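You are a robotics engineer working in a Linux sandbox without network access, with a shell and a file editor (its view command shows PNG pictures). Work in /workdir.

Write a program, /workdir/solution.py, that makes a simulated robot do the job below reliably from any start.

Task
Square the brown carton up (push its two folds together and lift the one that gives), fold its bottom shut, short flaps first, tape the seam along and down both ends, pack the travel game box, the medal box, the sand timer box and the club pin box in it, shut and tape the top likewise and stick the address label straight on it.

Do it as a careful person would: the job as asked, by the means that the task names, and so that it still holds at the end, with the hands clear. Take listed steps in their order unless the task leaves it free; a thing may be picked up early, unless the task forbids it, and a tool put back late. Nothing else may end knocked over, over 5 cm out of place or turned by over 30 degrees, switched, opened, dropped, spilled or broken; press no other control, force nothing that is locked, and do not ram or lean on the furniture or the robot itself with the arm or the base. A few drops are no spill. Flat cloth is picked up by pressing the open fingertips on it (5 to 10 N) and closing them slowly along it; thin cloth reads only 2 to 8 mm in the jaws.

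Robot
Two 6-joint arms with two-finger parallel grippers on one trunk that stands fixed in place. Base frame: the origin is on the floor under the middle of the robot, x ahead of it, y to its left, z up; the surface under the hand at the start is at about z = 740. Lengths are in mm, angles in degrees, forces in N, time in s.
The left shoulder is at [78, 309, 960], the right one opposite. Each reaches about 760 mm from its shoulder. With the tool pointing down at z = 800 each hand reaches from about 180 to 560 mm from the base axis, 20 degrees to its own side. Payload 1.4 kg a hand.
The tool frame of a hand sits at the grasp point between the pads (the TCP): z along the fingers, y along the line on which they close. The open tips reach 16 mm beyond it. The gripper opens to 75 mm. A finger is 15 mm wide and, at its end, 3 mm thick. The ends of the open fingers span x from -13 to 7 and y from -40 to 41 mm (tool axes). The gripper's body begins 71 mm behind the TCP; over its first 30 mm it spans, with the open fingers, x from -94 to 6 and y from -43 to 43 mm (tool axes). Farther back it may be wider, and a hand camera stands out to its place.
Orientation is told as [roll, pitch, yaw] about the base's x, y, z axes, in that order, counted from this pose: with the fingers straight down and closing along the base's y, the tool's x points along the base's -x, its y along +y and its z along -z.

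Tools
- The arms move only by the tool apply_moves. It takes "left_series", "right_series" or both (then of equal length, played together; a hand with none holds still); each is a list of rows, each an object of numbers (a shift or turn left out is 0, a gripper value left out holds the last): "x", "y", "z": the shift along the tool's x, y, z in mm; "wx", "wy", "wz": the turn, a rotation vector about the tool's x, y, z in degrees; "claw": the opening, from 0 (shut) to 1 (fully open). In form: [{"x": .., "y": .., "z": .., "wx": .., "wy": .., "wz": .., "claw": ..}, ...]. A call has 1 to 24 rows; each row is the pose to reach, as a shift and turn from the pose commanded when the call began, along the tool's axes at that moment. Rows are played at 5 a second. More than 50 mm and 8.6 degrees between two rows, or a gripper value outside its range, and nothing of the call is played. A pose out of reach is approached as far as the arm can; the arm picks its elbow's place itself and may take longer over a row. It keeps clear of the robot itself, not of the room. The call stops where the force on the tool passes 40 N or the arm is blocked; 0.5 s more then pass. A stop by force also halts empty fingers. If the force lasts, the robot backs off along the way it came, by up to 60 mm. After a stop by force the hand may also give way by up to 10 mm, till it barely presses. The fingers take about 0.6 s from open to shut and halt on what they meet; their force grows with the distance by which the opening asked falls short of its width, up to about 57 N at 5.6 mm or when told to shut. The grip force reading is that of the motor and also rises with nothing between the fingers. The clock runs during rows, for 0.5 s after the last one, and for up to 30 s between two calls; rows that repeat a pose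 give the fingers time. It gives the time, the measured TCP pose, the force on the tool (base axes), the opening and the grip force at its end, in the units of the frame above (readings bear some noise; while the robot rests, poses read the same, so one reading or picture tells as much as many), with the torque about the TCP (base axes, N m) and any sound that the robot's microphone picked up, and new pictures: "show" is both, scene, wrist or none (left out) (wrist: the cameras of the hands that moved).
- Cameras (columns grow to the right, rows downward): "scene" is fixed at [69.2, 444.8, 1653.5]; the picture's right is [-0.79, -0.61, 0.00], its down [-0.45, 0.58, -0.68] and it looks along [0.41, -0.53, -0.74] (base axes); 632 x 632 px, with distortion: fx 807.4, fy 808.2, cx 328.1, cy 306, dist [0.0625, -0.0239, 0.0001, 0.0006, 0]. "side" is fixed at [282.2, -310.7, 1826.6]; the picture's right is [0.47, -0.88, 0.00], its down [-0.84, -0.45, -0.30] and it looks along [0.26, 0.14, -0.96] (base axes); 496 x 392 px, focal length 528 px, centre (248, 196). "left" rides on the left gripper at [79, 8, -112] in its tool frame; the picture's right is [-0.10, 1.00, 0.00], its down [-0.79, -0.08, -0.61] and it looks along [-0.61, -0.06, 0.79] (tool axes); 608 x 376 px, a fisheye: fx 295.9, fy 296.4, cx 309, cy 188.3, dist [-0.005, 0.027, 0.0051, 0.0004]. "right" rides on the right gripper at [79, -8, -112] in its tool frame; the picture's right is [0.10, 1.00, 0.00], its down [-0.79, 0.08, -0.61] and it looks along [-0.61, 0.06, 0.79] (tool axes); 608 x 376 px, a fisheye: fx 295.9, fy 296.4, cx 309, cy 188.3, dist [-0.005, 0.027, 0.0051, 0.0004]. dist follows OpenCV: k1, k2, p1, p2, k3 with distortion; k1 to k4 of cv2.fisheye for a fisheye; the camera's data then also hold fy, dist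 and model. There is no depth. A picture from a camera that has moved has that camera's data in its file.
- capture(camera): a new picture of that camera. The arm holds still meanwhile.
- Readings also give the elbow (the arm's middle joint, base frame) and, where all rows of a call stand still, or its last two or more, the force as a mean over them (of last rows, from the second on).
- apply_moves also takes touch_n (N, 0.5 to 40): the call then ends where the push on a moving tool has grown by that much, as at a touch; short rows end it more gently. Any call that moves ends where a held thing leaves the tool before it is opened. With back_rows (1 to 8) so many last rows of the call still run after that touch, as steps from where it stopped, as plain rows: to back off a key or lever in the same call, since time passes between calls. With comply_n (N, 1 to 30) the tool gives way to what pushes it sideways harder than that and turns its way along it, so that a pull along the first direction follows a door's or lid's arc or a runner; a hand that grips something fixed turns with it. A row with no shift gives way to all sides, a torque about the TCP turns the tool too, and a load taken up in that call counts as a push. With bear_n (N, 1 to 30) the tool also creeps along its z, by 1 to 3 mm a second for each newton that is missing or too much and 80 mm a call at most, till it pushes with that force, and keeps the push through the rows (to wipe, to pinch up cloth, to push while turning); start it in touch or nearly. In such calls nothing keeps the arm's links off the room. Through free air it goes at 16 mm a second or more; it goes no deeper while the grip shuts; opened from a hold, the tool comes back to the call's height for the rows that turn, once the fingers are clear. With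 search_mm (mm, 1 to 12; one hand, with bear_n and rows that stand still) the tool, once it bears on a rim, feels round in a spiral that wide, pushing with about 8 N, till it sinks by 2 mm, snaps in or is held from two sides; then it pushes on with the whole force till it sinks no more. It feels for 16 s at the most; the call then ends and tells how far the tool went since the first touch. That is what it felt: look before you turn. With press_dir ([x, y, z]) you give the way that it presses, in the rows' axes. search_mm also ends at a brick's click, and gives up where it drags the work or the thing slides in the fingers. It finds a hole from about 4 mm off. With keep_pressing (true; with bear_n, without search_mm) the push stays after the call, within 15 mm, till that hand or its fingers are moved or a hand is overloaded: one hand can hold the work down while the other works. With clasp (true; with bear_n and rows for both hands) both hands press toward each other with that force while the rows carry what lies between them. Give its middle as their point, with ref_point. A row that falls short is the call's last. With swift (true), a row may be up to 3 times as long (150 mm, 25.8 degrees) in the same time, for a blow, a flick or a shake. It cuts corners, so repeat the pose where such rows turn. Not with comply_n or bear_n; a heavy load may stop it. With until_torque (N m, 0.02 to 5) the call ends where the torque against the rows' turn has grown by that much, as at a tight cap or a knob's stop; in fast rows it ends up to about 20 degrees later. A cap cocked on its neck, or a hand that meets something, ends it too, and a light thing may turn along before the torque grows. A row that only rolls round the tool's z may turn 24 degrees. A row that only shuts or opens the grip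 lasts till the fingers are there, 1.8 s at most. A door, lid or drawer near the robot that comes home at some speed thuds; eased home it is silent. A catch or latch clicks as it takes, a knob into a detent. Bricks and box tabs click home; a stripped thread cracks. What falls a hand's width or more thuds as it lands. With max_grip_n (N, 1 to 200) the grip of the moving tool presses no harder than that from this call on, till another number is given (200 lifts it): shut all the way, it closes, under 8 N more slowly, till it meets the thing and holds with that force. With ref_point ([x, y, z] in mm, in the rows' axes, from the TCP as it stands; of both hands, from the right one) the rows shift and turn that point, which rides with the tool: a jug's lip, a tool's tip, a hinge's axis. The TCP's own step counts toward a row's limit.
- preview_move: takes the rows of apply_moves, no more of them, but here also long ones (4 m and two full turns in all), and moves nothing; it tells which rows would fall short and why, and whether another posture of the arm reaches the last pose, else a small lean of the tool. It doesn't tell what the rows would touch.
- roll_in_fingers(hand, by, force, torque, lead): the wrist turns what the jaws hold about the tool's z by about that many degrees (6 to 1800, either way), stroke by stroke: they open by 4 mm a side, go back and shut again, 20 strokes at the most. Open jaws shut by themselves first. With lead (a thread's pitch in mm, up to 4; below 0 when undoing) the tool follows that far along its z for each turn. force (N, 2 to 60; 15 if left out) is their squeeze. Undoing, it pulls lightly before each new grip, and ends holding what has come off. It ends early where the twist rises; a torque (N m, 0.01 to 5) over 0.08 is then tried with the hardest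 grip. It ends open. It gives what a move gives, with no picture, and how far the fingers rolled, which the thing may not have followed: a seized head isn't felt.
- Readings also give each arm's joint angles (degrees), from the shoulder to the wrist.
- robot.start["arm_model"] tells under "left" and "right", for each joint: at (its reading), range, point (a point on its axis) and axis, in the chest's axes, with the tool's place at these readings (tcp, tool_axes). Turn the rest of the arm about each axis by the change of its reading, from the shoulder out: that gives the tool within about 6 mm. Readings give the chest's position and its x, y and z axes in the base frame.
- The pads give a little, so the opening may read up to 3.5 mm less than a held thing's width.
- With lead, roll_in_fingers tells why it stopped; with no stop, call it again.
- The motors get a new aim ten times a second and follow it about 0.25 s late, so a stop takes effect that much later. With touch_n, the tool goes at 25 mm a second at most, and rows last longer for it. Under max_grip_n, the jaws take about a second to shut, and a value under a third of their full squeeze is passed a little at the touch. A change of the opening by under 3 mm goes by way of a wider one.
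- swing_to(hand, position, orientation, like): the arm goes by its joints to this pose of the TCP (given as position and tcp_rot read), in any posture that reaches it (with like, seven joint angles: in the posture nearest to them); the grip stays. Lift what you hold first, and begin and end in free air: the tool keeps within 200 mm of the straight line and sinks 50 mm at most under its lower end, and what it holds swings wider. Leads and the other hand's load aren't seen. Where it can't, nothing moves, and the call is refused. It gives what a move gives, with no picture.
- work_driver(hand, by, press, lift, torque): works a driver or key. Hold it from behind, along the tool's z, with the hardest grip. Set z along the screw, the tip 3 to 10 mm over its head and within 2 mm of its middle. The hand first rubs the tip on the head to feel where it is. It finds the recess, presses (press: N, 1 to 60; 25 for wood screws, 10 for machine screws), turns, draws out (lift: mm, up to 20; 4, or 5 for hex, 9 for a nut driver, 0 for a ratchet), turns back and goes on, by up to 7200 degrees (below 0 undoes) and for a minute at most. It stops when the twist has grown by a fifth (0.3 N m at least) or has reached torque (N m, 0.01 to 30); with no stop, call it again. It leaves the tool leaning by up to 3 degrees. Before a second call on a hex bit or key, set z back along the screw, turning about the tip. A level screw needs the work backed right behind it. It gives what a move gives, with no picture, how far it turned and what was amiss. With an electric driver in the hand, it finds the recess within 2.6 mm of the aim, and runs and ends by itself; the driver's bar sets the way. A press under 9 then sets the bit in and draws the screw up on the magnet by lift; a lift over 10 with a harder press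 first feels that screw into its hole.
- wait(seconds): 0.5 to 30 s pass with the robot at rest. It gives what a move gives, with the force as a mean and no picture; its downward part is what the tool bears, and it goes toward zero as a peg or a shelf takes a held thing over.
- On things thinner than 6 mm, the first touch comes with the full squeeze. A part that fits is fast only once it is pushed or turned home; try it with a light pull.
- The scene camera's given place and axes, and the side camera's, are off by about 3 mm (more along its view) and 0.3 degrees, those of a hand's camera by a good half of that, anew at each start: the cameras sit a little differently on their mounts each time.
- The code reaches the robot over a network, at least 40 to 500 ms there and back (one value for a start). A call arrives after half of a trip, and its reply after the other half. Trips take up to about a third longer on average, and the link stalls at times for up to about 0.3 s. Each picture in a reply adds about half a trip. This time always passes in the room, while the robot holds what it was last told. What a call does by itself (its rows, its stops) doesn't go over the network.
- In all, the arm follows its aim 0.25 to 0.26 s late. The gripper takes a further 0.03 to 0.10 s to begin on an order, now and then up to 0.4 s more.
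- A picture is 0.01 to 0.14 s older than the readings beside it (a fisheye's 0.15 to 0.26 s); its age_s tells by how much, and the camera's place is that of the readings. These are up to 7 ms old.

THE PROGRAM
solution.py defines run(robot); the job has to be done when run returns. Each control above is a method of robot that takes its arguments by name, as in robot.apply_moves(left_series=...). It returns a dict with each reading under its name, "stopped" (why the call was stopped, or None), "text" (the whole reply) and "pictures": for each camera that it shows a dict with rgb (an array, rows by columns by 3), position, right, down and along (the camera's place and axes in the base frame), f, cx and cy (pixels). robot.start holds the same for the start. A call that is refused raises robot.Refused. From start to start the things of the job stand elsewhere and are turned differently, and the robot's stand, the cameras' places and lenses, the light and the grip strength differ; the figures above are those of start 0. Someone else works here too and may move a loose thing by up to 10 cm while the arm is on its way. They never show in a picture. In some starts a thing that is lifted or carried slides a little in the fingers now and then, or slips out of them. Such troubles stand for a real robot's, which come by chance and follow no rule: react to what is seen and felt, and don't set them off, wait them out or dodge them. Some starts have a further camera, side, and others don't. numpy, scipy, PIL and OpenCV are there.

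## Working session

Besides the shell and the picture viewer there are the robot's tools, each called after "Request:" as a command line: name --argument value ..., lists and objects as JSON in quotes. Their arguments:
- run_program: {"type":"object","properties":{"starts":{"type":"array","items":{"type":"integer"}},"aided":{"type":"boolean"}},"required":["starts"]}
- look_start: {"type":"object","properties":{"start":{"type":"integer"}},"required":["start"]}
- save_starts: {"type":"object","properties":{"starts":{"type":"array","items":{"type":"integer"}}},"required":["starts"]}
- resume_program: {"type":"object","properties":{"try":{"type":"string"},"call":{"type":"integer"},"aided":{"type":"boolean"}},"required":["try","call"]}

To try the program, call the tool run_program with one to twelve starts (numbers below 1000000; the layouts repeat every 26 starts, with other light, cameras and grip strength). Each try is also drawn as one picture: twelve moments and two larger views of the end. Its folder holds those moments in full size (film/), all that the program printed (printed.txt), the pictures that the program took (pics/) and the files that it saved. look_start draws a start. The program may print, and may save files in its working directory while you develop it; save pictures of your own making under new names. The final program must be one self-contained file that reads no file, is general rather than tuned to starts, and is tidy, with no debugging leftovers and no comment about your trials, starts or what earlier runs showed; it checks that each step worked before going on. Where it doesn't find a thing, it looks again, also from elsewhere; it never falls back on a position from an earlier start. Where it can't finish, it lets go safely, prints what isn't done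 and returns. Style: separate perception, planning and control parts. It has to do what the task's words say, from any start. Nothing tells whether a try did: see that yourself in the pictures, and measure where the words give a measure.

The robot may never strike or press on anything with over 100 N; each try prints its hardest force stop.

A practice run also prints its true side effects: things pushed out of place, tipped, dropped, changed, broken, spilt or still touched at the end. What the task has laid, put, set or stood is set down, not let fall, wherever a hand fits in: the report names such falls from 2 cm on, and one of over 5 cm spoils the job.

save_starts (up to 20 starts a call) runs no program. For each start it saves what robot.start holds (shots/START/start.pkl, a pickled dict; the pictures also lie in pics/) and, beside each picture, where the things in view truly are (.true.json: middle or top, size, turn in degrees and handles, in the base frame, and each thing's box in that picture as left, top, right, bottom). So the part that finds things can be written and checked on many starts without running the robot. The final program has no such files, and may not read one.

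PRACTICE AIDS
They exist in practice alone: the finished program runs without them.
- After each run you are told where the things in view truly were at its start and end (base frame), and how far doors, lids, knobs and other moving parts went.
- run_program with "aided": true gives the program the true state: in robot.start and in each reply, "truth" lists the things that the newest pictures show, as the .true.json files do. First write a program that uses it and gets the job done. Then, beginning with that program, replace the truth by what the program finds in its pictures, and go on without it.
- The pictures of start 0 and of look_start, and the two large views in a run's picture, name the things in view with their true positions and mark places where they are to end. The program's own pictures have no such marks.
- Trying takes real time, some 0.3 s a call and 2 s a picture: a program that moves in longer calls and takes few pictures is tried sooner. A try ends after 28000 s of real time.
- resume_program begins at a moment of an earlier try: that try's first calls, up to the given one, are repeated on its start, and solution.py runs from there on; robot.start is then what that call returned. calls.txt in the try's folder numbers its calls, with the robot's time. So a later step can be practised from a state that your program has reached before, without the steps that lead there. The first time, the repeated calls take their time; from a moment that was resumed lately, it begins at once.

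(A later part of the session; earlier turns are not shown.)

```bash
cd /workdir; cat p/y_steps.py; cat p/z_dev.py
```

```text
# =============================================================================
# THE JOB: its steps
# =============================================================================
class Job(Workplace):
    def __init__(self, robot):
        super().__init__(robot)
        self.place = self.spot = self.gun_home = None        # where the carton is worked on, and where it is turned
        self.rolls = self.seams = 0

    def flap(self, wall):
        return self.carton.angles[wall, UPPER]

    def lay_out(self):
        """Choose where to work, clear that part of the table, and bring the flat carton to where it can be squared."""
        fixed = self.boxes(CARTON, *Item.SIZES)
        if self.place is None:
            place = work_place(self.carton, self.things[LABEL], self.table, fixed)
            self.place, self.spot = place, turning_place(place, self.table, fixed)
        for _ in range(4):
            flat = squaring_place(self.carton, self.spot, self.table, fixed)
            #D log("place", *[(c.centre[:2], round(c.yaw)) for c in (self.place, self.spot, flat)])
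            self.clear(squaring_zones(self.carton, flat, self.spot) + turning_zones(self.spot) + [work_zone(self.place)])
            if apart(flat, self.carton) < 0.1:
                return
            self.slide(flat)
        raise Trouble("the flat carton does not get to its place")

    def slide(self, goal):
        """Draw the carton to a place with two fingertips on its top."""
        arms, plan = self.arms, Slide(self.carton, goal, self.boxes(CARTON))
        self.approach(CARTON, {hand: plan.aim(hand, self.carton).off(plan.above * Z) for hand in HANDS}, dict.fromkeys(HANDS, 0))
        start, end = self.carton, between(self.carton, goal, 1)
        arms.move({hand: [plan.aim(hand, start).off(3 * Z), plan.aim(hand, start)] for hand in HANDS}, step=12, rest=1)
        self.things[CARTON], self.doubts[CARTON] = end, [start, between(start, end, 0.7)]
        count = math.ceil(apart(start, end) / 40)
        for k in range(count + 1):
            here, there = between(start, end, min(k, count - 1) / count), between(start, end, min(k + 1, count) / count)
            arms.servo({hand: plan.aim(hand, there, here) for hand in HANDS}, 10, firm=False)
        arms.move({hand: [plan.aim(hand, end).off(up * Z) for up in (0, plan.above)] for hand in HANDS}, step=15)
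        self.observe(CARTON)

    def drag(self, goal, walls):
        """Draw the standing carton to a place by one of these walls' flaps."""
        arms, plan = self.arms, Dragging(self.carton, goal, walls, self.boxes(CARTON))
        hand = plan.hand
        self.approach(CARTON, {hand: plan.aim(self.carton, plan.ABOVE)}, {hand: plan.OPENING}, cameras=HANDS)
        start, end = self.carton, between(self.carton, goal, 1)
        arms.settle({hand: plan.aim(start, plan.ABOVE - 10)}, within=3)
        arms.move({hand: plan.aim(start)}, step=15)
        arms.grip(hand, 0, 25)
        self.things[CARTON], self.doubts[CARTON] = end, [start]
        arms.move({hand: [plan.aim(between(start, end, share), 2) for share in (0, 0.25, 0.5, 0.75, 1)]}, step=12, spin=4)
        arms.servo({hand: plan.aim(end)})
        arms.grip(hand, plan.OPENING)
        arms.move({hand: plan.aim(end, plan.ABOVE)}, step=20)
        self.observe(CARTON, {} if self.seams else {"skew": range(74, 107, 8)})

    def bring(self, goal, within=40.0):
        """Have the squared carton at a place."""
        for _ in range(3):
            if apart(self.carton, goal) < within:
                return
            self.clear([work_zone(goal)])
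            upright = [wall for wall in WALLS if not self.carton.lying and abs(self.flap(wall)) < 15]
            if upright:
                self.drag(goal, upright)
            else:
                self.slide(goal)
        raise Trouble("the carton does not get to its place")

    def square(self):
        """Push the folds together, lift the one that gives, and bend the walls past square so that they stay."""
        if self.carton.flat:
            self.lay_out()
        arms, plan = self.arms, Squaring(self.carton, self.boxes(CARTON))
        skew = self.carton.angles["skew"]
        outward = {hand: -SIDE[hand] * self.carton.T[:3, 0] for hand in HANDS}
        self.approach(CARTON, {hand: plan.aim(hand, self.carton, skew).off(14 * outward[hand] + 40 * Z) for hand in HANDS},
                      dict.fromkeys(HANDS, 0))
        carton = self.carton

        def aims(skew, share=1.0, back=(0.0, 0.0), up=0.0):
            shifts = {"left": back[0] * outward["left"], "right": back[1] * outward["right"] + up * Z}
            planned = {hand: plan.aim(hand, carton, skew, share) for hand in HANDS}
            return {hand: aim._replace(T=shifted(aim.T, shifts[hand])) for hand, aim in planned.items()}

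        def through(stages, **options):
            arms.move({hand: [stage[hand] for stage in stages] for hand in HANDS}, **options)

        beside = aims(skew, 0, (10, 16))
        arms.settle({hand: aim.off(8 * Z) for hand, aim in beside.items()}, within=2.5)
        if carton.flat:
            arms.move({hand: touch(apply(aim.T, TIP) * [1, 1, 0] + TABLE * Z, aim.T[:3, :3], -Z, 3) for hand, aim in beside.items()},
                      step=6, rest=2)
            #D log("   rise", [round(arms.point(hand)[2] - TABLE, 1) for hand in HANDS], plan.style)
            arms.feel(HANDS, TABLE)
        through([{hand: aim.off(3 * Z) for hand, aim in stage.items()} for stage in (beside, aims(skew, 0, (0, 16)))], step=6)
        self.doubts[CARTON] = [carton.skewed(60)]
        first = [skew] + [angle for angle in plan.FORCES[0] if skew + 2 < angle <= plan.OPEN]
        for up, share in ((0, 1.0), (-2, 1.1), (1.5, 1.2)):
            arms.move(aims(skew, 0, (0, 16), up), step=8)
            arms.settle({"right": aims(skew, 0, (0, 16), up)["right"]}, within=1)
            through([aims(skew, 0, (0, -9), up)], step=6, rest=1)
            through([aims(angle, share, up=up) for angle in first[:2]], step=6, rest=3)
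            through([aims(angle, share, up=up) for angle in first[1:] or first], step=8)
            #D log("   square", up, *[(arms.miss(h), arms.push(h)) for h in HANDS])
            if arms.miss("right") @ outward["left"] < 10:
                break
            through([aims(angle, 0.5, up=up) for angle in first[::-1]], step=10)
        else:
            raise Trouble("the carton does not open")
        through([aims(angle) for angle in (*plan.FORCES[0], plan.BACKED) if angle > first[-1]], step=9)
        #D log("   backed", *[(arms.miss(h), arms.push(h)) for h in HANDS])
        arms.move({"left": [arms.aim["left"].off(0 * Z), arms.aim["left"].off(70 * outward["left"] + 60 * Z)]}, step=20)
        arms.move({"right": [aims(angle)["right"] for angle in range(plan.BACKED + 5, plan.OVER + 1, 5)]}, step=14)
        #D log("   over", arms.miss("right"), arms.push("right"))
        arms.wait(40)
        arms.move({"right": [aims(angle, 0.5)["right"] for angle in range(plan.OVER, 90, -5)]}, step=14)
        arms.move({"right": [arms.aim["right"].off(shift) for shift in (12 * outward["right"] + 2 * Z, 30 * outward["right"] + 35 * Z)]}, step=8)
        self.things[CARTON], self.doubts[CARTON] = carton.skewed(88), [carton]
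        self.watch(self.carton.centre)
        self.observe(CARTON, {"skew": ANY_SKEW})
        if self.carton.angles["skew"] < 80:
            raise Trouble("the carton does not stay square")

    def roll(self):
        """Clasp the carton, give it a quarter turn, and set it down at the turning place."""
        def planned():
            return Clasping(self.carton, self.spot, self.boxes(CARTON), taped=self.seams > 0)

        try:
            plan = planned()
        except Trouble:
            self.clear(turning_zones(self.spot) + [work_zone(self.place)])
            self.bring(self.spot, within=25)
            plan = planned()
        arms = self.arms
        self.approach(CARTON, {hand: plan.aim(hand, self.carton, back=30) for hand in HANDS}, plan.opening)
        start, path = self.carton, rolling(self.carton, self.spot)
        arms.settle({hand: plan.aim(hand, start, back=8) for hand in HANDS}, within=2.5)
        arms.move({hand: [plan.aim(hand, start, back=-2), plan.aim(hand, start, 1)] for hand in HANDS}, step=5)
        #D log("   clasp", [plan.R[h].T.ravel() for h in HANDS], *[(arms.miss(h), arms.push(h)) for h in HANDS])
        end = between(start.rolled(), self.spot, 1)
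        self.things[CARTON], self.doubts[CARTON] = end, [start, between(start, end, 1)]
        for first, last in ((1, 2), (2, 5), (5, 8), (8, 11), (11, 14)):
            arms.servo({hand: [plan.aim(hand, place, 1, lifted=True) for place in path[first:last]] for hand in HANDS}, 15, 0.5, firm=False)
            #D if last in (2, 8, 14): arms.look("scene"); log("   roll", last, *[arms.miss(h) for h in HANDS], path[last - 1].centre, truth_of(CARTON))
        low = path[-1].changed(T=shifted(path[-1].T, 2 * Z))
        arms.move({hand: [plan.aim(hand, low, 1), plan.aim(hand, low, back=4), plan.aim(hand, low, back=30)] for hand in HANDS}, step=10)
        self.observe(CARTON, {} if self.seams else {"skew": range(58, 125, 8)})
        self.rolls += self.carton.lying != start.lying

    def turn(self, rolls):
        """Roll the carton on until it has made this many quarter turns."""
        for _ in range(3):
            if self.rolls < rolls:
                self.roll()
        if self.rolls < rolls:
            raise Trouble("the carton does not turn over")

    def true_up(self):
        """Clasp the standing carton and shear it past square, so that it springs back square."""
        arms, plan = self.arms, Folding(self.carton, SHORT, self.boxes(CARTON), floppy=True)
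        self.approach(CARTON, plan.clasp(self.carton, back=25), plan.opening, {"skew": ANY_SKEW})
        carton, skew = self.carton, self.carton.angles["skew"]
        over = 90 + 0.8 * (90 - skew - np.clip(90 - skew, -5, 5))
        arms.settle(plan.clasp(carton, back=8), within=2.5)
        for angle, force in ((skew, 0), (skew, 2), ((skew + over) / 2, 2.5), (over, 2.5), (over, 2.5), (90, 2), (90, 0)):
            arms.servo(plan.clasp(carton.sheared(angle), force), firm=False)
        self.things[CARTON], self.doubts[CARTON] = carton.sheared(90), [carton]
        arms.move(plan.clasp(self.carton, back=25), step=12)
        self.observe(CARTON, {"skew": ANY_SKEW})

    def fold(self, walls):
        """Fold two opposite flaps so far that they stay well inward."""
        if min(map(self.flap, walls)) > 35:
            return
        floppy = walls == SHORT and not self.seams
        self.bring(self.spot if floppy else self.place, 40 if floppy else 25)
        for _ in range(3):
            if floppy and abs(self.carton.angles["skew"] - 90) > 5.5:
                self.true_up()
        arms, plan = self.arms, Folding(self.carton, walls, self.boxes(CARTON), floppy)
        pushers = [hand for hand in (OTHER[plan.fork], plan.fork) if self.flap(plan.wall[hand]) <= 35]
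        self.approach(CARTON, plan.aims(pushers[0], self.carton, 0, back=25), plan.opening, flaps(walls))
        for pusher in pushers:
            self.push_flap(plan, pusher, floppy)
        arms.move({hand: arms.aim[hand].off(-15 * self.carton.flap_point(wall, 0, 0)[2] + 25 * Z) for hand, wall in plan.wall.items()}, 15)
        self.watch(lid_point(self.carton, 0, 0))
        self.observe(CARTON, flaps(walls))
        if min(map(self.flap, walls)) <= 35:
            raise Trouble("a flap does not stay folded")

    def push_flap(self, plan, pusher, floppy):
        arms, carton, wall = self.arms, self.carton, plan.wall[pusher]
        start = self.flap(wall)
        arms.bias.update(dict.fromkeys(HANDS, 0 * Z))
        arms.servo(plan.aims(pusher, carton, min(start, 0), back=18), step=15)
        arms.servo(plan.aims(pusher, carton, start, back=4))
        arms.servo(plan.aims(pusher, carton, start + 3, 0.5))
        angle = start + 8
        for _ in range(18):
            if floppy:
                carton = carton.sheared((carton.angles["skew"] + 90) / 2)
            misses = arms.servo(plan.aims(pusher, carton, angle, min(1, 0.5 + (angle - start) / 30)))
            #D log("   fold", round(angle), *[(misses[h], arms.push(h)) for h in HANDS])
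            if angle >= plan.last:
                break
            if misses[pusher] @ carton.flap_point(wall, angle, 0)[2] < 6:
                angle = min(plan.last, angle + (7 if angle < 20 else 11))
        arms.wait(5)
        #D arms.look("scene"); log("      ", truth_of(CARTON))
        back = [plan.aims(pusher, carton, a) for a in np.arange(angle, 19, -10)] + [plan.aims(pusher, carton, 0, back=18)]
        arms.move({hand: [both[hand] for both in back] for hand in HANDS}, step=15, rest=1)
        self.things[CARTON] = carton.folded([wall], 0.58 * angle)

    def crease(self, wall):
        """Pinch a short flap to its wall, so that it stays level."""
        arms, plan = self.arms, Creasing(self.carton, wall, self.boxes(CARTON))
        hand = plan.hand
        self.approach(CARTON, {hand: plan.aim(self.carton, plan.ABOVE, plan.WIDE, 8)}, {hand: plan.WIDE})
        carton = self.carton
        arms.settle({hand: plan.aim(carton, plan.ABOVE - 10, plan.WIDE, 8)})
        for height, force in ((25, 3), (0, 5), (-20, 5), (-plan.DEPTH, 4)):
            arms.servo({hand: plan.aim(carton, height, plan.WIDE, 8 if height >= 0 else 4, force)}, 10, 0.5)
            #D log("   crease", height, arms.miss(hand), arms.push(hand))
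        for opening, force in ((50, 3), (36, 2), (24, 1), (plan.NARROW, 0)):
            arms.move({hand: plan.aim(carton, -plan.DEPTH, opening, 3.5, force)}, rest=1, openings={hand: opening}, max_grip_n=25)
        #D log("   pinch", arms.miss(hand), arms.push(hand), arms.opening(hand)); arms.look("scene"); log("      ", truth_of(CARTON))
        arms.wait(3)
        arms.move({hand: plan.aim(carton, -plan.DEPTH, 40, 6)}, rest=1, openings={hand: 40}, max_grip_n=200)
        arms.move({hand: plan.aim(carton, plan.ABOVE, 40, 8)}, step=15)
        self.things[CARTON] = carton.folded([wall], 92)

    def fold_short_flaps(self):
        self.fold(SHORT)
        for wall in SHORT:
            if self.flap(wall) < 84:
                self.crease(wall)
        self.watch(lid_point(self.carton, 0, 0))
        self.observe(CARTON, flaps(SHORT))
        if min(map(self.flap, SHORT)) < 80:
            raise Trouble("a short flap does not stay down")

    def ready_gun(self):
        """Have the gun lie so that the right hand can take it for taping."""
        gun = self.things[GUN]
        self.gun_home = self.gun_home or gun
        if min(joint_margin(joint_angles("right", shifted(gun.T @ TAPING_GRASP, up * Z))) for up in (0, 50)) < 6:
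            self.shift(GUN, turning_gun(gun, self.table, self.boxes(GUN), [work_zone(self.place)]))

    def tape(self):
        """Hold the long flaps down, and run the gun up one end, along the seam and down the other end."""
        arms = self.arms
        self.bring(self.place)
        self.ready_gun()
        plan = Holding(self.carton, self.boxes(CARTON))
        self.watch(lid_point(self.carton, 0, 0), ["right"])
        self.approach(CARTON, {"left": plan.across(self.carton, 70)}, {"left": plan.OPENING}, cameras=HANDS)
        carton = self.carton
        arms.settle({"left": plan.across(carton, 62)})
        for up, force in ((45, 1), (30, 4), (15, 6), (4, 8), (0, plan.FORCE)):
            arms.servo({"left": plan.across(carton, up, force)}, gain=0.5, firm=False)
        #D log("   hold", arms.miss("left"), arms.push("left"))
        self.doubts[CARTON], self.things[CARTON] = [carton], carton.folded(WALLS, 90)
        self.observe(CARTON, flaps(LONG, range(60, 101, 4)))
        if min(map(self.flap, LONG)) < 78:
            raise Trouble("the long flaps do not go down")
        carton = self.things[CARTON] = self.carton.folded(WALLS, 90)
        self.pick(GUN, "right", TAPING_GRASP, Gun.HANDLE_WIDTH)
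        self.check_grasp("right")
        self.lay_tape(plan, carton)
        self.seams += 1
        self.put_back("right")

    def lay_tape(self, plan, carton):
        arms = self.arms

        def roller(*place):
            return roller_aim(carton, self.held["right"].grasp, *place)

        def stroke(*places, **options):
            arms.sounds = ""
            arms.servo({"right": [roller(*place) for place in places]}, 6, 0.6, firm=False, spin=4, **options)
            #D log("   tape", places[-1], arms.miss("right"), arms.push("right"), arms.miss("left"))
            return arms.sounds

        beside = [(20, 12, 0), (100, 12, 0), (103, 17, 30), (110, 17, 52), (132, 12, 52), (126, -60, 52), (130, -60, 35)]
        gun_arm = whole_arm("right", joint_angles("right", np.array([roller(*place).T for place in beside])), arms.shape("right"))
        plan.plan_aside(carton, self.boxes(CARTON), np.vstack(gun_arm))
        arms.travel("right", roller(-170, -55, 0), self.boxes())
        self.check_grasp("right")
        arms.settle({"right": roller(-145, -55, 0)})
        stroke((-130, -55, 0), (-126, -55, 0, (5, 0)), rest=2)
        heard = stroke((-126, -30, 0, (5, 1))) + stroke((-126, -8, 0, (4, 1)), (-126, 5, 0, (0, 1)), (-124, 24, 0, (0, 1)), rest=1)
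        if "rip" not in heard:
            raise Trouble("the tape does not take on the carton's end")
        stroke((-100, 24, 0, (1, 0)), (-95, 12.5, 0, (1, 0)), (-95, 12.5, 0, (1, -6)), rest=1)
        for along in (-60, -20, 20):
            stroke((along, 12.5, 0, (1, -6)))
        held = arms.aim["left"]
        arms.move({"left": [held.off(0 * Z), held.off(14 * Z)]}, step=10)
        arms.travel("left", plan.aside(carton, 25), self.boxes(), 0)
        for along in (60, 100):
            stroke((along, 12.5, 0, (1, -6)))
        arms.servo({"left": plan.aside(carton, 10)})
        arms.move({"left": [plan.aside(carton), plan.aside(carton, 0, plan.FORCE)]}, step=8, rest=1)
        stroke((100, 12.5, 0), (101, 18, 0))
        stroke((104, 18, 52))
        stroke((112, 17, 52), (132, 12, 52), (132, -15, 52), rest=1)
        stroke((126, -15, 52), (126, -15, 52, (-5.5, 0)))
        heard, lean = "".join(stroke((126, up, 52, (-5.5, -1))) for up in (-30, -45, -62)), 50
        while "snap" not in heard:
            lean -= 5
            if lean < 10:
                raise Trouble("the tape does not cut")
            heard += stroke((126 + max(0, 37 - lean) * 0.35, -62, lean, (-5.5, 0)))
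        arms.move({"right": [roller(140, -62, lean), roller(170, -55, lean), roller(170, 50, lean)]}, step=12)
        held = arms.aim["left"]
        arms.move({"left": [held.off(0 * Z), held.off(20 * Z)]}, step=12)
        self.withdraw("left")

    def pack(self, name):
        """Put an item in its slot, by way of other places on the table if no hand can do it at once."""
        self.bring(self.place)
        for _ in range(4):
            transfer, final = packing(self.things[name], self.carton, self.packed, self.table, self.boxes(name, CARTON))
            #D log("   packing", transfer.hand, final, round(transfer.cost), transfer.path[-1][:3, 3])
            if final:
                break
            self.shift(name, transfer)
        else:
            raise Trouble(f"no hand can take the {name} for packing")
        self.pick(name, transfer.hand, transfer.grasp, transfer.width)
        self.put(transfer.hand, transfer.path, spare=8, into=CARTON)
        self.observe(name, cameras=("scene", "side", transfer.hand))
        if np.any(np.abs(apply(inv(self.carton.T), self.things[name].centre)[:2]) > [LENGTH / 2, WIDTH / 2]):
            raise Trouble(f"the {name} is not in the carton")
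        self.packed[name] = self.things.pop(name)

    def return_gun(self):
        gun, home = self.things[GUN], self.gun_home
        if distance(gun.T, home.T) > 25 or angle_between(gun.T, home.T) > 15:
            self.shift(GUN, homing(gun, home, self.boxes(GUN)))

    def label(self):
        """Take the label from the feeder, lay it on the lid and dab it down."""
        self.bring(self.place)
        arms, plan = self.arms, Labelling(self.things[LABEL], self.carton, self.boxes(LABEL, CARTON))
        self.watch(self.things[LABEL].centre, ["right"])
        self.approach(LABEL, {"left": plan.take(self.things[LABEL].T, 45)}, {"left": plan.OPENING}, cameras=HANDS)
        T = self.things[LABEL].T
        arms.settle({"left": plan.take(T, 28)})
        arms.move({"left": plan.take(T)}, step=8, rest=2)
        arms.grip("left", 0)
        arms.move({"left": [plan.take(shifted(T, up * Z), back) for up, back in ((20, 4), (45, 24), (75, 35))]}, step=6)
        #D arms.look("left", "right"); log(truth_of(LABEL))
        arms.load["left"] = Load(placed(inv(plan.take(T).T) @ T, body(self.things[LABEL]) + [0, 0, -8, 0]))
        self.approach(CARTON, {"right": plan.press(self.carton, 30, 0, 55), "left": plan.lay(self.carton, 70)}, dict.fromkeys(HANDS, 0))
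        carton, arms.load["left"] = self.carton, Load()
        arms.settle({"left": plan.lay(carton, 48, -6), "right": plan.press(carton, 30, 0, 55)})
        arms.move({"left": [plan.lay(carton, 33, -6), plan.lay(carton, 8)]}, step=6, rest=1)
        self.dab(plan, carton, 30, 0, lift=False)
        arms.grip("left", 9)
        arms.move({"left": plan.lay(carton, 10, 35)}, step=5)
        arms.move({"left": plan.lay(carton, 60, 80)}, step=15)
        arms.move({"right": [plan.press(carton, 30, 0), plan.press(carton, 30, 0, 12)]}, step=8)
        for along, across in ((12, 0), (-12, 0), (-36, 0), (-36, 18), (-36, -18), (38, -18), (38, 18)):
            self.dab(plan, carton, along, across)
        self.watch(lid_point(carton, 0, 0), ["right"])
        #D arms.look("right", "scene"); log(truth_of(LABEL), plan.goal(carton)[:3, 3], carton.yaw)

    def dab(self, plan, carton, along, across, lift=True):
        way = [(12, 0), (0, 0), (0, 5), (0, 5), (0, 5), (0, 0), (12, 0)]
        self.arms.move({"right": [plan.press(carton, along, across, *stage) for stage in way[:None if lift else 5]]}, step=10)

    def finish(self):
        for hand in HANDS:
            self.withdraw(hand)

    def recover(self):
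        """After a trouble: back off, put down what is held, and look at things anew."""
        self.back_off()
        lost = self.focus
        for hand in list(self.held):
            try:
                self.put_back(hand)
            except Trouble:
                if hand in self.held:
                    raise
                lost = self.focus
        if self.things:
            unsure = {} if self.seams else {"skew": ANY_SKEW}
            self.search(CARTON, {**unsure, **({} if self.carton.lying else flaps(WALLS))})
            if lost != CARTON and lost in self.things:
                self.search(lost)

    def attempt(self, step):
        """Do a step, starting afresh from what is seen each time that it fails."""
        for _ in range(3):
            try:
                return step()
            except Trouble:
                #D log("TROUBLE", " > ".join(f"{f.name}:{f.lineno}" for f in traceback.extract_tb(sys.exc_info()[2])[1:]), sys.exc_info()[1]); Spy.troubles += 1; assert Spy.troubles <= RETRY
                self.recover()
        return step()

    def steps(self):
        def shut(end):
            return [(f"fold the short flaps of the {end}", self.fold_short_flaps),
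                    (f"fold the long flaps of the {end}", lambda: self.fold(LONG)), (f"tape the {end}", self.tape)]

        return [("find the things", self.survey), ("square the carton up", self.square),
                ("stand it bottom up", lambda: self.turn(1)), *shut("bottom"), ("turn it over", lambda: self.turn(3)),
                *[(f"pack the {name}", lambda name=name: self.pack(name)) for name in Item.SIZES], *shut("top"),
                ("put the tape gun back", self.return_gun), ("stick the label on", self.label), ("take the hands clear", self.finish)]




# ---- DEV ----
import sys, builtins, pickle, glob, os, time, traceback
np.set_printoptions(precision=1, suppress=True, linewidth=200)
_LOG = open("log.txt", "a")
def log(*a): builtins.print(f"[{Spy.n}]", *a, file=_LOG, flush=True)
class Spy:
    troubles = 0; wall = {}; began = time.time(); n = 0; truth = {}; fresh = []; now = 0
    def __init__(self, robot): self.robot, self.start, self.Refused = robot, robot.start, robot.Refused
    def __getattr__(self, name):
        def call(**k):
            t0 = time.time(); r = getattr(self.robot, name)(**k); w = Spy.wall.setdefault(name, [0, 0]); w[0] += 1; w[1] = round(w[1] + time.time() - t0, 1); Spy.n += 1; Spy.now = r.get("time", Spy.now)
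            for t in r.get("truth") or []: Spy.truth[t["name"]] = t; Spy.fresh.append(t["name"])
            extra = [l for l in r["text"].split("\n") if l and not l.startswith(("stops so", "time", "left_", "right_", "chest", "left joints", "right joints", "taken"))]
            if extra and name != "capture": log("TEXT", extra)
            return r
        return call
_look = Arms.look
def truth_of(name):
    T = Spy.truth; f = lambda t: f"{t['centre']} {t.get('yaw')}"
    if name == "carton":
        walls = [T[k]["centre"] for k in ("brown carton", "brown carton back wall") if k in T]
        now = {"".join(w[0] if w != "back" else "k" for w in k.split()[2:]): round(t["now"]) for k, t in T.items() if "now" in t and "carton" in k}
        return f"{np.mean(walls, 0) if len(walls) == 2 else walls} {T.get('brown carton', {}).get('yaw')} " + " ".join(f"{k}{v}" for k, v in sorted(now.items()))
    return [f(t) for k, t in T.items() if k == name]
def _spy_look(self, *cameras, **k):
    Spy.truth = {}
    n = Spy.n; views = _look(self, *cameras, **k)
    with open("views.pkl", "ab") as f:
        for i, v in enumerate(views):
            pickle.dump(dict(n=n + i + 1, first=n + 1, camera=v.camera, joints=v.joints, shapes=v.shapes, errors=(self.calibration.errors.copy(), self.calibration.firmness.astype(np.float32)), truth=dict(Spy.truth)), f)
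    return views
Arms.look = _spy_look
_travel = Arms.travel
def _spy_travel(self, hand, *a, **k):
    _travel(self, hand, *a, **k)
    if VERBOSE > 1 or norm(self.miss(hand)) > 7: log("travel", hand, "miss", self.miss(hand), f"{angle_between(self.aim[hand].T, self.tool(hand)):.1f}")
Arms.travel = _spy_travel
def _pack(o):
    if isinstance(o, (Thing, Calibration)): return ("@obj", type(o).__name__, _pack(o.__dict__))
    if isinstance(o, tuple) and hasattr(o, "_fields"): return ("@nt", type(o).__name__, _pack(list(o)))
    if isinstance(o, dict): return {k: _pack(v) for k, v in o.items() if k != "pictures"}
    if isinstance(o, (list, tuple)): return type(o)(_pack(v) for v in o)
    return o
def _unpack(o):
    if isinstance(o, tuple) and o and isinstance(o[0], str) and o[0] == "@obj":
        t = object.__new__(globals()[o[1]]); t.__dict__.update(_unpack(o[2])); return t
    if isinstance(o, tuple) and o and isinstance(o[0], str) and o[0] == "@nt": return globals()[o[1]](*_unpack(o[2]))
    if isinstance(o, dict): return {k: _unpack(v) for k, v in o.items()}
    if isinstance(o, (list, tuple)): return type(o)(_unpack(v) for v in o)
    return o
def run(robot):
    spy = Spy(robot); job = Job(spy); first = 0; saved = {}
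    if robot.start["time"] > 1:
        key = (round(robot.start["time"], 1), *np.round(robot.start["left_joint angles"]))
        best = None
        for f in sorted(glob.glob("/workdir/runs/*/steps.pkl"))[::-1]:
            try: saved = pickle.load(open(f, "rb"))
            except Exception: continue
            for n, v in saved.items():
                r = v[2].get("reading", {}) if len(v) == 3 else {}
                if "time" in r:
                    d = abs(r["time"] - robot.start["time"]) * 0.02 + sum(np.abs(np.subtract(r[h + "_joint angles"], robot.start[h + "_joint angles"])).max() for h in HANDS)
                    if best is None or d < best[0]: best = d, f, n, saved
            if best and best[0] < 0.01: break
        d, f, n, saved = best; log("resumed", f, n, round(d, 2))
        saved = {k: v for k, v in saved.items() if k <= n}
        first, state, arms = _unpack(saved[n]); Spy.n = n; Spy.now = robot.start["time"]
        job.__dict__.update(state); job.arms.__dict__.update(arms); job.arms.calibration = job.calibration
    for i, (name, step) in list(enumerate(job.steps()))[first:first + STEPS if STEPS else STOP]:
        t0 = time.process_time(); log("==", i, name, f"t={Spy.now:.0f}")
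        try: job.attempt(step) if hasattr(job, "attempt") else step()
        except Exception:
            log("FAILED", " > ".join(f"{f.name}:{f.lineno}" for f in traceback.extract_tb(sys.exc_info()[2])[1:]), repr(sys.exc_info()[1])); builtins.print("FAILED", name); return
        saved[Spy.n] = _pack((i + 1, {k: v for k, v in job.__dict__.items() if k != "arms"}, {k: v for k, v in job.arms.__dict__.items() if k not in ("robot", "calibration")}))
        pickle.dump(saved, open("steps.pkl", "wb")); log(f"   done, cpu {time.process_time() - t0:.0f} wall {time.time() - Spy.began:.0f}", Spy.wall)
    builtins.print("all done", Spy.n, Spy.now)
```

```bash
cd /workdir; cat p/f_placing.py; cat p/d_planning.py
```

```text
# =============================================================================
# PLANNING: picking and placing
# =============================================================================
TAPING_GRASP = pose([-57, -17, -1], axes(mix(-Z, X, 30), y=-Y))
Grasps = namedtuple("Grasps", "T cost width")                   # poses of the tool in a thing's frame
Goals = namedtuple("Goals", "paths cost")                       # for each goal, a thing's poses on its way down
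Transfer = namedtuple("Transfer", "hand grasp width path cost")


def grasps_of(thing):
    """From above, leaning about the line on which the fingers close; the gun by its handle, close to its weight."""
    if isinstance(thing, Gun):
        lean, flip = grid(range(20, 51, 5), (-1, 1))
        T = pose([-50, -17, -3], axes(mix(-Z, X, lean), y=np.multiply.outer(flip, Y)))
        return Grasps(T, np.abs(lean - 28) / 5, np.full(len(T), Gun.HANDLE_WIDTH))
    turn, lean, offset = grid((0, 90, 180, 270), range(-55, 56, 5), (-0.3, -0.15, 0, 0.15, 0.3))
    width, length = thing.size[np.int32(turn % 180 == 0)], thing.size[np.int32(turn % 180 != 0)]
    tips = (offset * (length - 30) + 8 * sin(lean))[:, None] * level(turn) + (thing.size[2] / 2 - 16) * Z
    T = reach(tips, axes(mix(-Z, level(turn), lean), y=level(turn + 90))).T
    cost = np.abs(lean) / 6 + np.abs(offset) * 10 + np.maximum(0, width - 53) * 2
    return Grasps(T[width < 62], cost[width < 62], width[width < 62])


def body(thing):
    """Balls that stand for a thing, in its own frame."""
    if isinstance(thing, Gun):
        return Gun.BALLS
    radius = max(thing.parts()[0].half[2], 8.0)
    x, y = grid(*[np.linspace(-h, h, int(h / 9) + 2) for h in thing.parts()[0].half[:2] - radius + 3])
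    return np.column_stack([x, y, 0 * x, 0 * x + radius])


def onto_table(places, cost):
    return Goals(np.stack([shifted(places, 45 * Z), places], 1), cost)


def transfer(thing, goals, boxes, hands=HANDS, grasps=None, needed=ROOM_NEEDED):
    """How one hand best takes a thing to one of the goals. A thing with no pose may lie anywhere."""
    grasps = grasps or grasps_of(thing)
    lifts = [] if thing.T is None else [thing.T, shifted(thing.T, 45 * Z)]

    def plan(option):
        hand, width = option
        reachable = grasps.width == width
        for T in lifts:
            reachable &= joint_margin(joint_angles(hand, T @ grasps.T)) > MARGIN_NEEDED
        k, g = (index.astype(int) for index in grid(np.flatnonzero(reachable), range(len(goals.paths))))
        if not len(k):
            raise Trouble(f"the {hand} hand has no reach")
        stages = [(Aim(T @ grasps.T[k]), boxes) for T in lifts + list(np.swapaxes(goals.paths[g], 0, 1))[::-1]]
        choice = choose(hand, stages, grasps.cost[k] + goals.cost[g], width + 8, needed=needed)
        return Transfer(hand, grasps.T[k[choice.index]], width, goals.paths[g[choice.index]], choice.cost)

    return cheapest(itertools.product(hands, set(grasps.width)), plan)[1]


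def free_places(thing, xs, ys, yaws, table, boxes, room):
    """Level poses at which a thing would lie on bare table, clear of some boxes."""
    x, y, yaw = grid(xs, ys, yaws)
    T = pose(np.column_stack([x, y, 0 * x + thing.centre[2]]), turned(Z, yaw))
    balls = placed(T, body(thing))
    rim = balls[..., :3] + (balls[..., 3:] + 12) * unit(balls[..., :3] - T[:, None, :3, 3])
    return T[table.holds(rim) & (room_to_boxes(balls, [box for box in boxes if box is not TABLE_TOP]) > room)]


def suited(places, hand, grasp, opening, boxes, count):
    """Of some places, those at which a hand can use a grasp with the most ease."""
    q = joint_angles(hand, places @ grasp)
    margin = np.minimum(joint_margin(q), joint_margin(joint_angles(hand, shifted(places @ grasp, 70 * Z))))
    places, q, margin = (values[margin > MARGIN_NEEDED + 4] for values in (places, q, margin))
    if not len(places):
        raise Trouble("there is no free place in reach")
    room = room_of(hand, q, working_shape(hand, opening), [box for box in boxes if box is not TABLE_TOP])
    cost = np.maximum(0, 25 - margin) + 3 * np.maximum(0, ROOM_WANTED - room)
    best = np.argsort(cost)[:count]
    return places[best], cost[best]


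def parking(item, table, boxes, keep_out):
    """A transfer that takes an item out of the way."""
    places = free_places(item, range(260, 600, 25), range(-50, 420, 25), range(0, 180, 30), table, boxes + keep_out, 28)
    cost = norm(places[:, :2, 3] - [390, 130]) / 15
    return transfer(item, onto_table(places[np.argsort(cost)[:80]], np.sort(cost)[:80]), boxes)


def turning_gun(gun, table, boxes, keep_out):
    """A transfer that lays the gun so that the right hand can take it for taping."""
    places = free_places(gun, range(380, 620, 30), range(-720, -400, 25), range(10, 100, 8), table, boxes + keep_out, 20)
    places, cost = suited(places, "right", TAPING_GRASP, 50, boxes, 150)
    cost = cost + distance(places, gun.T) / 40 + angle_between(places, gun.T) / 10
    return transfer(gun, onto_table(places, cost), boxes, ["right"])


def homing(gun, home, boxes):
    """A transfer that lays the gun at its own place, or close to it."""
    x, y, yaw = grid((-15, 0, 15), (-15, 0, 15), (-8, 0, 8))
    places = home.T @ pose(np.column_stack([x, y, 0 * x]), turned(Z, yaw))
    return transfer(gun, onto_table(places, np.hypot(x, y) / 3 + np.abs(yaw) / 2), boxes, ["right"])


# Where each item goes: what it lies on, and its place across the carton. All keep to the middle of its length,
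# out of the short flaps' way.
SLOTS = {"travel game box": (None, 31.0), "medal box": ("travel game box", 34.0),
         "sand timer box": (None, -30.0), "club pin box": ("sand timer box", -30.0)}


def into_carton(item, carton, packed):
    """Goals in an item's slot. The hand comes down in the middle and swings the item out toward the long wall."""
    below, across = SLOTS[item.name]
    floor = TABLE + 2 * BOARD
    if below in packed:
        floor = packed[below].centre[2] + packed[below].size[2] / 2
        across += np.clip(apply(inv(carton.T), packed[below].centre)[1] - SLOTS[below][1], -12, 12)
    along, inset, tilt = grid((0, 4, 8), (0, 3, 6), (0, 5, 10, 14))
    side, rise = np.sign(across), floor + item.size[2] / 2 + item.size[1] / 2 * sin(tilt)
    over = carton.lid + FLAP + 12 - floor
    path = []
    for up, share, ease in ((over, 0, 8), (0.7 * over, 0, 0), (0.43 * over, 0.45, 0), (0.19 * over, 0.9, 0), (0, 1, 0)):
        p = lid_point(carton, along, (across - side * inset) * share) * [1, 1, 0] + np.multiply.outer(rise + up, Z)
        path.append(pose(p, carton.T[:3, :3] @ turned(X, side * tilt * share + ease)))
    return Goals(np.stack(path, 1), along / 2 + 2.2 * inset + tilt / 2)


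def packing(item, carton, packed, table, boxes):
    """The transfer that packs an item, or else one that lays it where a hand can take it for that; and which it is."""
    goals, grasps = into_carton(item, carton, packed), grasps_of(item)
    grasps = Grasps(*(field[grasps.width == item.size[1]] for field in grasps))
    about = boxes + carton.boxes()
    ideal = transfer(item.changed(T=None), goals, about, grasps=grasps, needed=0)
    try:
        direct = transfer(item, goals, about, grasps=grasps, needed=0)
        if direct.cost < ideal.cost + 14:
            return direct, True
    except Trouble:
        pass
    places = free_places(item, range(240, 560, 20), range(-420, 200, 20), range(0, 360, 15), table, about, 25)
    places, cost = suited(places[places[:, 1, 3] > min(item.centre[1], 0) - 120], ideal.hand, ideal.grasp, 75, about, 120)
    return transfer(item, onto_table(places, cost), about), False


class Labelling:
    """The left hand takes the label by its free end and lays it on the near flap; the right one presses it on."""

    BITE, OPENING, ACROSS = 16.0, 22.0, -40.0

    def __init__(self, label, carton, boxes):
        options = grid(range(-40, 41, 10), range(15, 36, 5), (-1, 1))
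        about = boxes + carton.boxes()
        stages = [(self.take(label.T, back, options), about) for back in (0, 45)]
        stages += [(self.take(shifted(label.T, 60 * Z), 30, options), about), (self.lay(carton, 8, style=options), about)]
        choice = choose("left", stages, np.abs(options[0]) / 2 + np.abs(options[1] - 20), self.OPENING, needed=2)
        self.style = [option[choice.index] for option in options]
        R = ORIENTATIONS[slant(ORIENTATIONS, -Z) < 51]
        stages = [(self.press(carton, along, 0, up, R=R), about) for along, up in ((30, 0), (30, 40))]
        self.R = R[choose("right", stages, np.abs(slant(R, -Z) - 20) / 3, other_arm=choice.arm[3:]).index]

    def take(self, T, back=0.0, style=None, steeper=0.0):
        """The aim at which the fingers have the free end of a label at T between them, or are back from there."""
        swing, pitch, flip = style or self.style
        R = axes(mix(level(swing), -Z, pitch), y=np.multiply.outer(flip, Z))
        R = T[:3, :3] @ rotation(steeper * Y) @ R
        return reach(apply(T, [self.BITE - Label.HALF[0] - back, 0, 0]), R)

    def goal(self, carton):
        return pose(lid_point(carton, 0, self.ACROSS), carton.T[:3, :3])

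    def lay(self, carton, up, back=0.0, style=None):
        return self.take(shifted(self.goal(carton), up * Z), back, style, steeper=15)

    def press(self, carton, along, across, up=0.0, force=0.0, R=None):
        return touch(apply(self.goal(carton), [along, across, up]), self.R if R is None else R, -Z, force)


# =============================================================================
# PLANNING: where to work
# =============================================================================
def zone(carton, left, right, near, far, height=200.0):
    """A box on the table that reaches this far from the carton's middle."""
    middle = pose([(right - left) / 2, (far - near) / 2, 0])
    return Box(on_table(*carton.centre[:2], TABLE, carton.yaw) @ middle, vec((left + right) / 2, (near + far) / 2, height))


def room_between(zones, boxes):
    """How far some zones are from the things that stand on the table."""
    x, y = grid(np.linspace(-1, 1, 17), np.linspace(-1, 1, 13))
    points = np.vstack([apply(T, np.column_stack([x, y, 0 * x]) * half + 15 * Z) for T, half, _ in zones])
    return room_to_boxes(np.column_stack([points, 0 * points[:, 0]]), [box for box in boxes if box is not TABLE_TOP])


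def work_zone(place):
    return zone(place, 165, 175, 128, 128)


def work_place(carton, label, table, boxes):
    """The standing carton at a place where all the work on it is in reach."""
    x, y, yaw = grid(range(385, 481, 10), range(-280, -159, 15), (-57, -52, -48))
    standing = carton.skewed(90).rolled()
    for i in np.argsort(np.hypot(1.3 * (x - 405), y + 205) + 3 * np.abs(yaw + 52)):
        place = standing.at(x[i], y[i], yaw[i])
        if x[i] > table.edge + 88 and room_between([zone(place, 120, 120, 115, 115)], boxes) > 5:
            upright = place.folded(WALLS, 90, LOWER).resting()
            try:
                Labelling(label, upright.folded(WALLS, 90), boxes)
                for stage in (place, upright):
                    Folding(stage.folded(SHORT, 90), LONG, boxes)
                    Folding(stage, SHORT, boxes)
                return place
            except Trouble:
                continue
    raise Trouble("there is no room to work")


def turning_place(place, table, boxes):
    """The standing carton close to the work place, where the hands can roll it in any of its ways."""
    dx, dy, yaw = grid(range(-15, 61, 15), range(-45, 61, 15), (-85, -90, -95))

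    def plan(i):
        spot = place.at(place.centre[0] + dx[i], place.centre[1] + dy[i], yaw[i])
        if room_between(turning_zones(spot)[:1], boxes) < 5:
            raise Trouble("there is no room to turn the carton")
        shut = spot.folded(WALLS, 90)
        plans = [Clasping(stage, spot, boxes, taped=True) for stage in (shut, shut.rolled())] + [Clasping(spot.rolled(), spot, boxes)]
        plans.append(Folding(spot, SHORT, boxes, floppy=True))
        Slide(place.folded(WALLS, 90), spot, boxes)
        return Choice(spot, max(plan.cost for plan in plans) + effort[i] / 5, ())

    effort = np.hypot(dx, dy - 30) + 2 * np.abs(yaw + 90)
    return cheapest(np.argsort(effort), plan, enough=4)[1].index


def turning_zones(spot):
    """What the carton and the low left hand pass over."""
    return [zone(spot, 135, 135, 130, 130), zone(spot, 330, 0, 35, 75)]


def squaring_zones(carton, flat, spot):
    """What the carton and the fingers pass over on the way to the squaring place, there, and on to the turning place."""
    shares = np.linspace(0, 1, 5)
    return ([zone(between(carton, flat, share), 188, 188, 126, 126) for share in shares[1:]] + [zone(flat, 300, 205, 126, 126)]
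            + [zone(between(flat.skewed(90), spot, share), 115, 115, 135, 135) for share in shares])


def squaring_place(carton, spot, table, boxes):
    """The flat carton where it can be squared up: where it lies, if that will do, or else as near as may be."""
    dx, dy, yaw = grid(range(-140, 61, 20), range(-120, 161, 20), (carton.yaw, -100, -94, -88, -82))
    effort = np.hypot(dx, dy) + 2 * np.abs(wrap(yaw - carton.yaw))
    effort[effort < 30] *= 20
    for i in np.argsort(effort):
        flat = carton.at(carton.centre[0] + dx[i], carton.centre[1] + dy[i], yaw[i])
        if not -104 < flat.yaw < -72 or Squaring.folds(flat, 2)[:, 0].min() < table.edge + 70:
            continue
        if room_between(squaring_zones(carton, flat, spot)[4 * (effort[i] == 0):], boxes) < 4:
            continue
        try:
            if Clasping(flat.skewed(90), spot, boxes).cost + Squaring(flat, boxes).cost < (50 if effort[i] else 75):
                return flat
        except Trouble:
            continue
    raise Trouble("there is no room to square the carton")


# =============================================================================
# PLANNING: ways through free air
# =============================================================================
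class Aim(namedtuple("Aim", "T force point", defaults=[np.zeros(3), TIP])):
    """A true pose of the tool, and the force that it is to put on the world at a point of its own."""

    def toward(self, other, share):
        """Part of the way to another aim, with the point on a straight line."""
        force, point = (a + share * (b - a) for a, b in zip(self[1:], other[1:]))
        at_point = pose(point)
        return Aim(blend(self.T @ at_point, other.T @ at_point, share) @ inv(at_point), force, point)

    def pressing(self, force):
        return self._replace(force=np.asarray(force, float))

    def off(self, shift):
        """This aim shifted, with no force."""
        return Aim(shifted(self.T, shift), point=self.point)


JOINT_WEIGHT = vec(7, 7, 5, 4, 3, 1.7)                          # about the mm that a degree of each joint moves


def route(hand, start, goal, shape, boxes, other_arm, wanted=22.0):
    """Joint angles from start to goal whose straight connections keep clear of the boxes and the other arm."""
    def room(q):
        return room_of(hand, q, shape, boxes, other_arm)

    def length(step):
        return norm(step * JOINT_WEIGHT)

    ends = np.array([start, goal])
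    room_at_ends = room(ends)

    def free(a, b):
        q = np.linspace(a, b, int(length(b - a) / 20) + 2)
        needed = np.minimum(wanted, (room_at_ends - 1 + 0.1 * length(q[:, None] - ends)).min(1))
        return all(np.all(room(q[k::4]) >= needed[k::4]) for k in range(min(4, len(q))))

    def straightened(path):
        path = [q for a, b in zip(path, path[1:]) for q in np.linspace(a, b, 3, endpoint=False)] + [goal]
        short, k = [start], 0
        while k < len(path) - 1:
            k = next((j for j in range(len(path) - 1, k + 1, -1) if free(path[k], path[j])), k + 1)
            short.append(path[k])
        return short

    if free(start, goal):
        return [start, goal]
    random = np.random.default_rng(0)
    trees = [[start]], [[goal]]
    for i in range(3000):
        mine, theirs = trees[i % 2], trees[1 - i % 2]
        q = mine[random.integers(len(mine))][-1] + random.normal(size=6) * random.choice([12, 30, 60, 110]) / JOINT_WEIGHT
        if joint_margin(q) < 3:
            continue
        stem, other = (min(tree, key=lambda branch: length(branch[-1] - q)) for tree in (mine, theirs))
        if free(stem[-1], q):
            mine.append(stem + [q])
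            if free(q, other[-1]):
                return straightened(straightened((stem + [q] + other[::-1])[::1 if i % 2 == 0 else -1]))
    raise Trouble(f"the {hand} arm finds no free way")
```

```bash
cd /workdir; cat p/b_things.py
```

```text
# =============================================================================
# MODELS: the things of the job
# =============================================================================
CARTON, GUN, LABEL = "carton", "tape gun", "address label"
RIGID = ("x", "y", "z", "rx", "ry", "rz")


class Thing:
    """A pose, and the angles of whatever bends."""

    WEIGHT, MASS_CENTRE = 0.6, np.zeros(3)
    LEAST_SUPPORT = 0.5                                         # the share of its outline that a match must show

    def __init__(self, T, angles=None):
        self.T, self.angles = T, angles or {}

    def changed(self, **fields):
        twin = object.__new__(type(self))
        twin.__dict__.update(self.__dict__, **fields)
        return twin

    def bent(self, angles):
        return self.changed(angles={**self.angles, **angles})

    def nudged(self, steps):
        """The thing after small steps along or about its own axes (RIGID) and of its angles."""
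        motion = [steps.get(key, 0.0) for key in RIGID]
        thing = self.bent({key: self.angles[key] + step for key, step in steps.items() if key not in RIGID})
        thing.T = self.T @ pose(motion[:3], rotation(motion[3:]))
        return thing

    @property
    def centre(self):
        return self.T[:3, 3]

    @property
    def yaw(self):
        return heading(self.T[:3, 0])

    def spread(self, loose=()):
        """What may differ from a good guess, and by how much."""
        return {"x": 15.0, "y": 15.0, "rz": 8.0, **dict.fromkeys(loose, 5.0)}

    def parts(self):
        """Its boxes in its own frame."""
        raise NotImplementedError

    def boxes(self):
        return [box._replace(T=self.T @ box.T) for box in self.parts()]

    def obstacles(self):
        return self.boxes()


# The carton's inner length and width, its board, and the length of its flaps.
LENGTH, WIDTH, BOARD, FLAP = 220.0, 150.0, 3.5, 75.0
WALLS = ("near", "right", "far", "left")
SHORT, LONG = ("left", "right"), ("far", "near")
HALF_WALL = {"near": 50.5, "far": 50.5, "left": 47.0, "right": 47.0}
UPPER, LOWER = 1, -1
HALF_LENGTH = LENGTH / 2 + BOARD


class Carton(Thing):
    """Its frame is level when it rests, in the middle of the tube, with x along the long walls to the right.

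    Standing, the tube's axis is z and the flaps (wall, UPPER) are on top. Lying, the "near" wall is on the
    table and the UPPER flaps point along y. "skew" is the angle between a long and a short wall.
    """

    LEAST_SUPPORT = 0.56

    def __init__(self, x, y, yaw):
        super().__init__(on_table(x, y, 0, yaw), {"skew": 2.0, **{(w, e): 0.0 for w in WALLS for e in (UPPER, LOWER)}})
        self.lying = True
        self.T = self.resting().T

    def panels(self):
        """Walls and flaps by name, as boxes in the carton's frame; a panel's z points inward."""
        across = WIDTH / 2 * level(self.angles["skew"])
        corners = [LENGTH / 2 * a * X + b * across for a, b in ((-1, -1), (1, -1), (1, 1), (-1, 1))]
        tube = pose(R=np.column_stack([X, Z, Y]) if self.lying else np.eye(3))
        panels = {}
        for wall, a, b in zip(WALLS, corners, corners[1:] + corners[:1]):
            along, half, height = tube[:3, :3] @ unit(b - a), norm(b - a) / 2, HALF_WALL[wall]
            inward = tube[:3, :3] @ vec(a[1] - b[1], b[0] - a[0], 0) / (2 * half)
            middle, up = tube[:3, :3] @ (a + b) / 2, tube[:3, 2]
            panels[wall] = Box(pose(middle - inward * BOARD / 2, np.column_stack([along, up, inward])),
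                               vec(half, height, BOARD / 2))
            for end in (UPPER, LOWER):
                c, s = cos(self.angles[wall, end]), sin(self.angles[wall, end])
                out, face = c * end * up + s * inward, c * inward - s * end * up
                panels[wall, end] = Box(pose(middle + end * height * up + out * FLAP / 2 - face * BOARD / 2,
                                             np.column_stack([along, out, face])), vec(half - 2.5, FLAP / 2, BOARD / 2))
        return panels

    def parts(self):
        return list(self.panels().values())

    def spread(self, loose=()):
        springy = [key for key, angle in self.angles.items() if 10 < angle != 90]
        return super().spread([*springy, *loose])

    def resting(self):
        """The carton level on the table, with its middle where it is."""
        depth = max(np.abs(box.T[2, :3]) @ box.half - box.T[2, 3] for box in self.parts())
        return self.changed(T=on_table(*self.centre[:2], TABLE + depth, self.yaw))

    def at(self, x, y, yaw):
        return self.changed(T=on_table(x, y, self.centre[2], yaw))

    def skewed(self, skew):
        """The lying carton at another skew, with its lowest wall where it is."""
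        slide = WIDTH / 2 * (cos(skew) - cos(self.angles["skew"]))
        return self.nudged({"x": slide}).bent({"skew": skew}).resting()

    def sheared(self, skew):
        """The standing carton at another skew, with its short walls facing as before."""
        return self.at(*self.centre[:2], self.yaw + self.angles["skew"] - skew).bent({"skew": skew})

    def rolled(self):
        """The carton after a quarter turn about its length, with its near side going up."""
        if self.lying:
            flaps = {(wall, -end): self.angles[wall, end] for wall in WALLS for end in (UPPER, LOWER)}
            return self.changed(lying=False).bent(flaps).resting()
        opposite = {"near": "far", "far": "near", "left": "left", "right": "right"}
        flaps = {(opposite[wall], end): self.angles[wall, end] for wall in WALLS for end in (UPPER, LOWER)}
        return self.changed(lying=True).bent({**flaps, "skew": 180 - self.angles["skew"]}).resting()

    def folded(self, walls, angle, end=UPPER):
        return self.bent({(wall, end): angle for wall in walls})

    def flap_point(self, wall, angle, radius):
        """A point on the outside of an upper flap at this angle, the way out along the flap, and the way into it."""
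        T = self.T @ self.folded([wall], angle).panels()[wall, UPPER].T
        return apply(T, [0, radius - FLAP / 2, -BOARD / 2]), T[:3, 1], T[:3, 2]

    @property
    def flat(self):
        return self.lying and self.angles["skew"] < 10

    @property
    def top(self):
        """The height of the lying carton, or of the standing one when it is shut."""
        return self.centre[2] + WIDTH / 2 * sin(self.angles["skew"]) + BOARD if self.lying else self.lid

    @property
    def lid(self):
        """The height of the standing carton when it is shut."""
        return self.centre[2] + HALF_WALL["near"] + BOARD


class Item(Thing):
    """One of the boxes to pack; x runs along its longer level side."""

    SIZES = {"travel game box": (115, 52, 34), "medal box": (56, 50, 26), "sand timer box": (85, 34, 34),
             "club pin box": (60, 40, 24)}

    def __init__(self, name, T, size=None):
        super().__init__(T)
        self.name, self.size = name, vec(*(size or self.SIZES[name]))

    def parts(self):
        return [Box(pose(), self.size / 2)]


class Gun(Thing):
    """The tape gun. It lies on its side with x toward the roller and the tape's way out on its -y side."""

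    ROLLER, ROLLER_RADIUS = vec(141, -50, 0), 12.5
    HEIGHT, HANDLE_WIDTH, WEIGHT, MASS_CENTRE = 29.0, 22.0, 4.2, vec(20, 0, 0)
    ROLL, HANDLE = vec(37, 7, 0), vec(-86, -17, 0)
    BALLS = np.vstack([rod((-140, -17, 0), (-20, -17, 0), 20, 20), rod((60, -30, 0), (115, -35, 0), 28, 20),
                       [[*(vec(37, 7, 0) + 30 * level(a)), 29] for a in range(0, 360, 45)],
                       rod((141, -50, -18), (141, -50, 18), 12.5, 18)])

    def parts(self):
        return [Box(pose(self.HANDLE), vec(64, 11, 16)), Box(pose(self.ROLL), vec(55, 55, 24), True),
                Box(pose(self.ROLL + 24 * Z), vec(37, 37, 1), True), Box(pose(self.ROLLER), vec(12.5, 12.5, 26), True)]

    def obstacles(self):
        return self.boxes() + [Box(self.T @ pose([95, -30, 0]), vec(50, 28, 29))]


class Label(Thing):
    """The address label; x runs along its length, away from its free end."""

    HALF, HEIGHT = vec(48, 32, 0.2), 75.0

    def spread(self, loose=()):
        return {**super().spread(), "z": 1.5}

    def parts(self):
        return [Box(pose(), self.HALF)]

    def feeder(self):
        """The feeder that the label lies on."""
        return Box(self.T @ pose([33, 0, -self.HEIGHT / 2 - 0.5]), vec(61, 60, self.HEIGHT / 2))

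    def obstacles(self):
        return [self.feeder(), Box(self.T @ pose(-3 * Z), self.HALF + 3)]


CELL = 5.0
MAP_X, MAP_Y = np.arange(150, 900, CELL), np.arange(-850, 500, CELL)


class Table(namedtuple("Table", "edge bare walls")):
    """The x of the front edge, a map of the top (true where nothing unknown is), and boxes round what stands there."""

    def holds(self, points):
        """Whether the table is bare under each set of points."""
        i = np.clip((points[..., 0] - MAP_X[0]) / CELL, 0, len(MAP_X) - 1).astype(int)
        j = np.clip((points[..., 1] - MAP_Y[0]) / CELL, 0, len(MAP_Y) - 1).astype(int)
        return (self.bare[i, j] & (points[..., 0] > self.edge)).all(-1)
```

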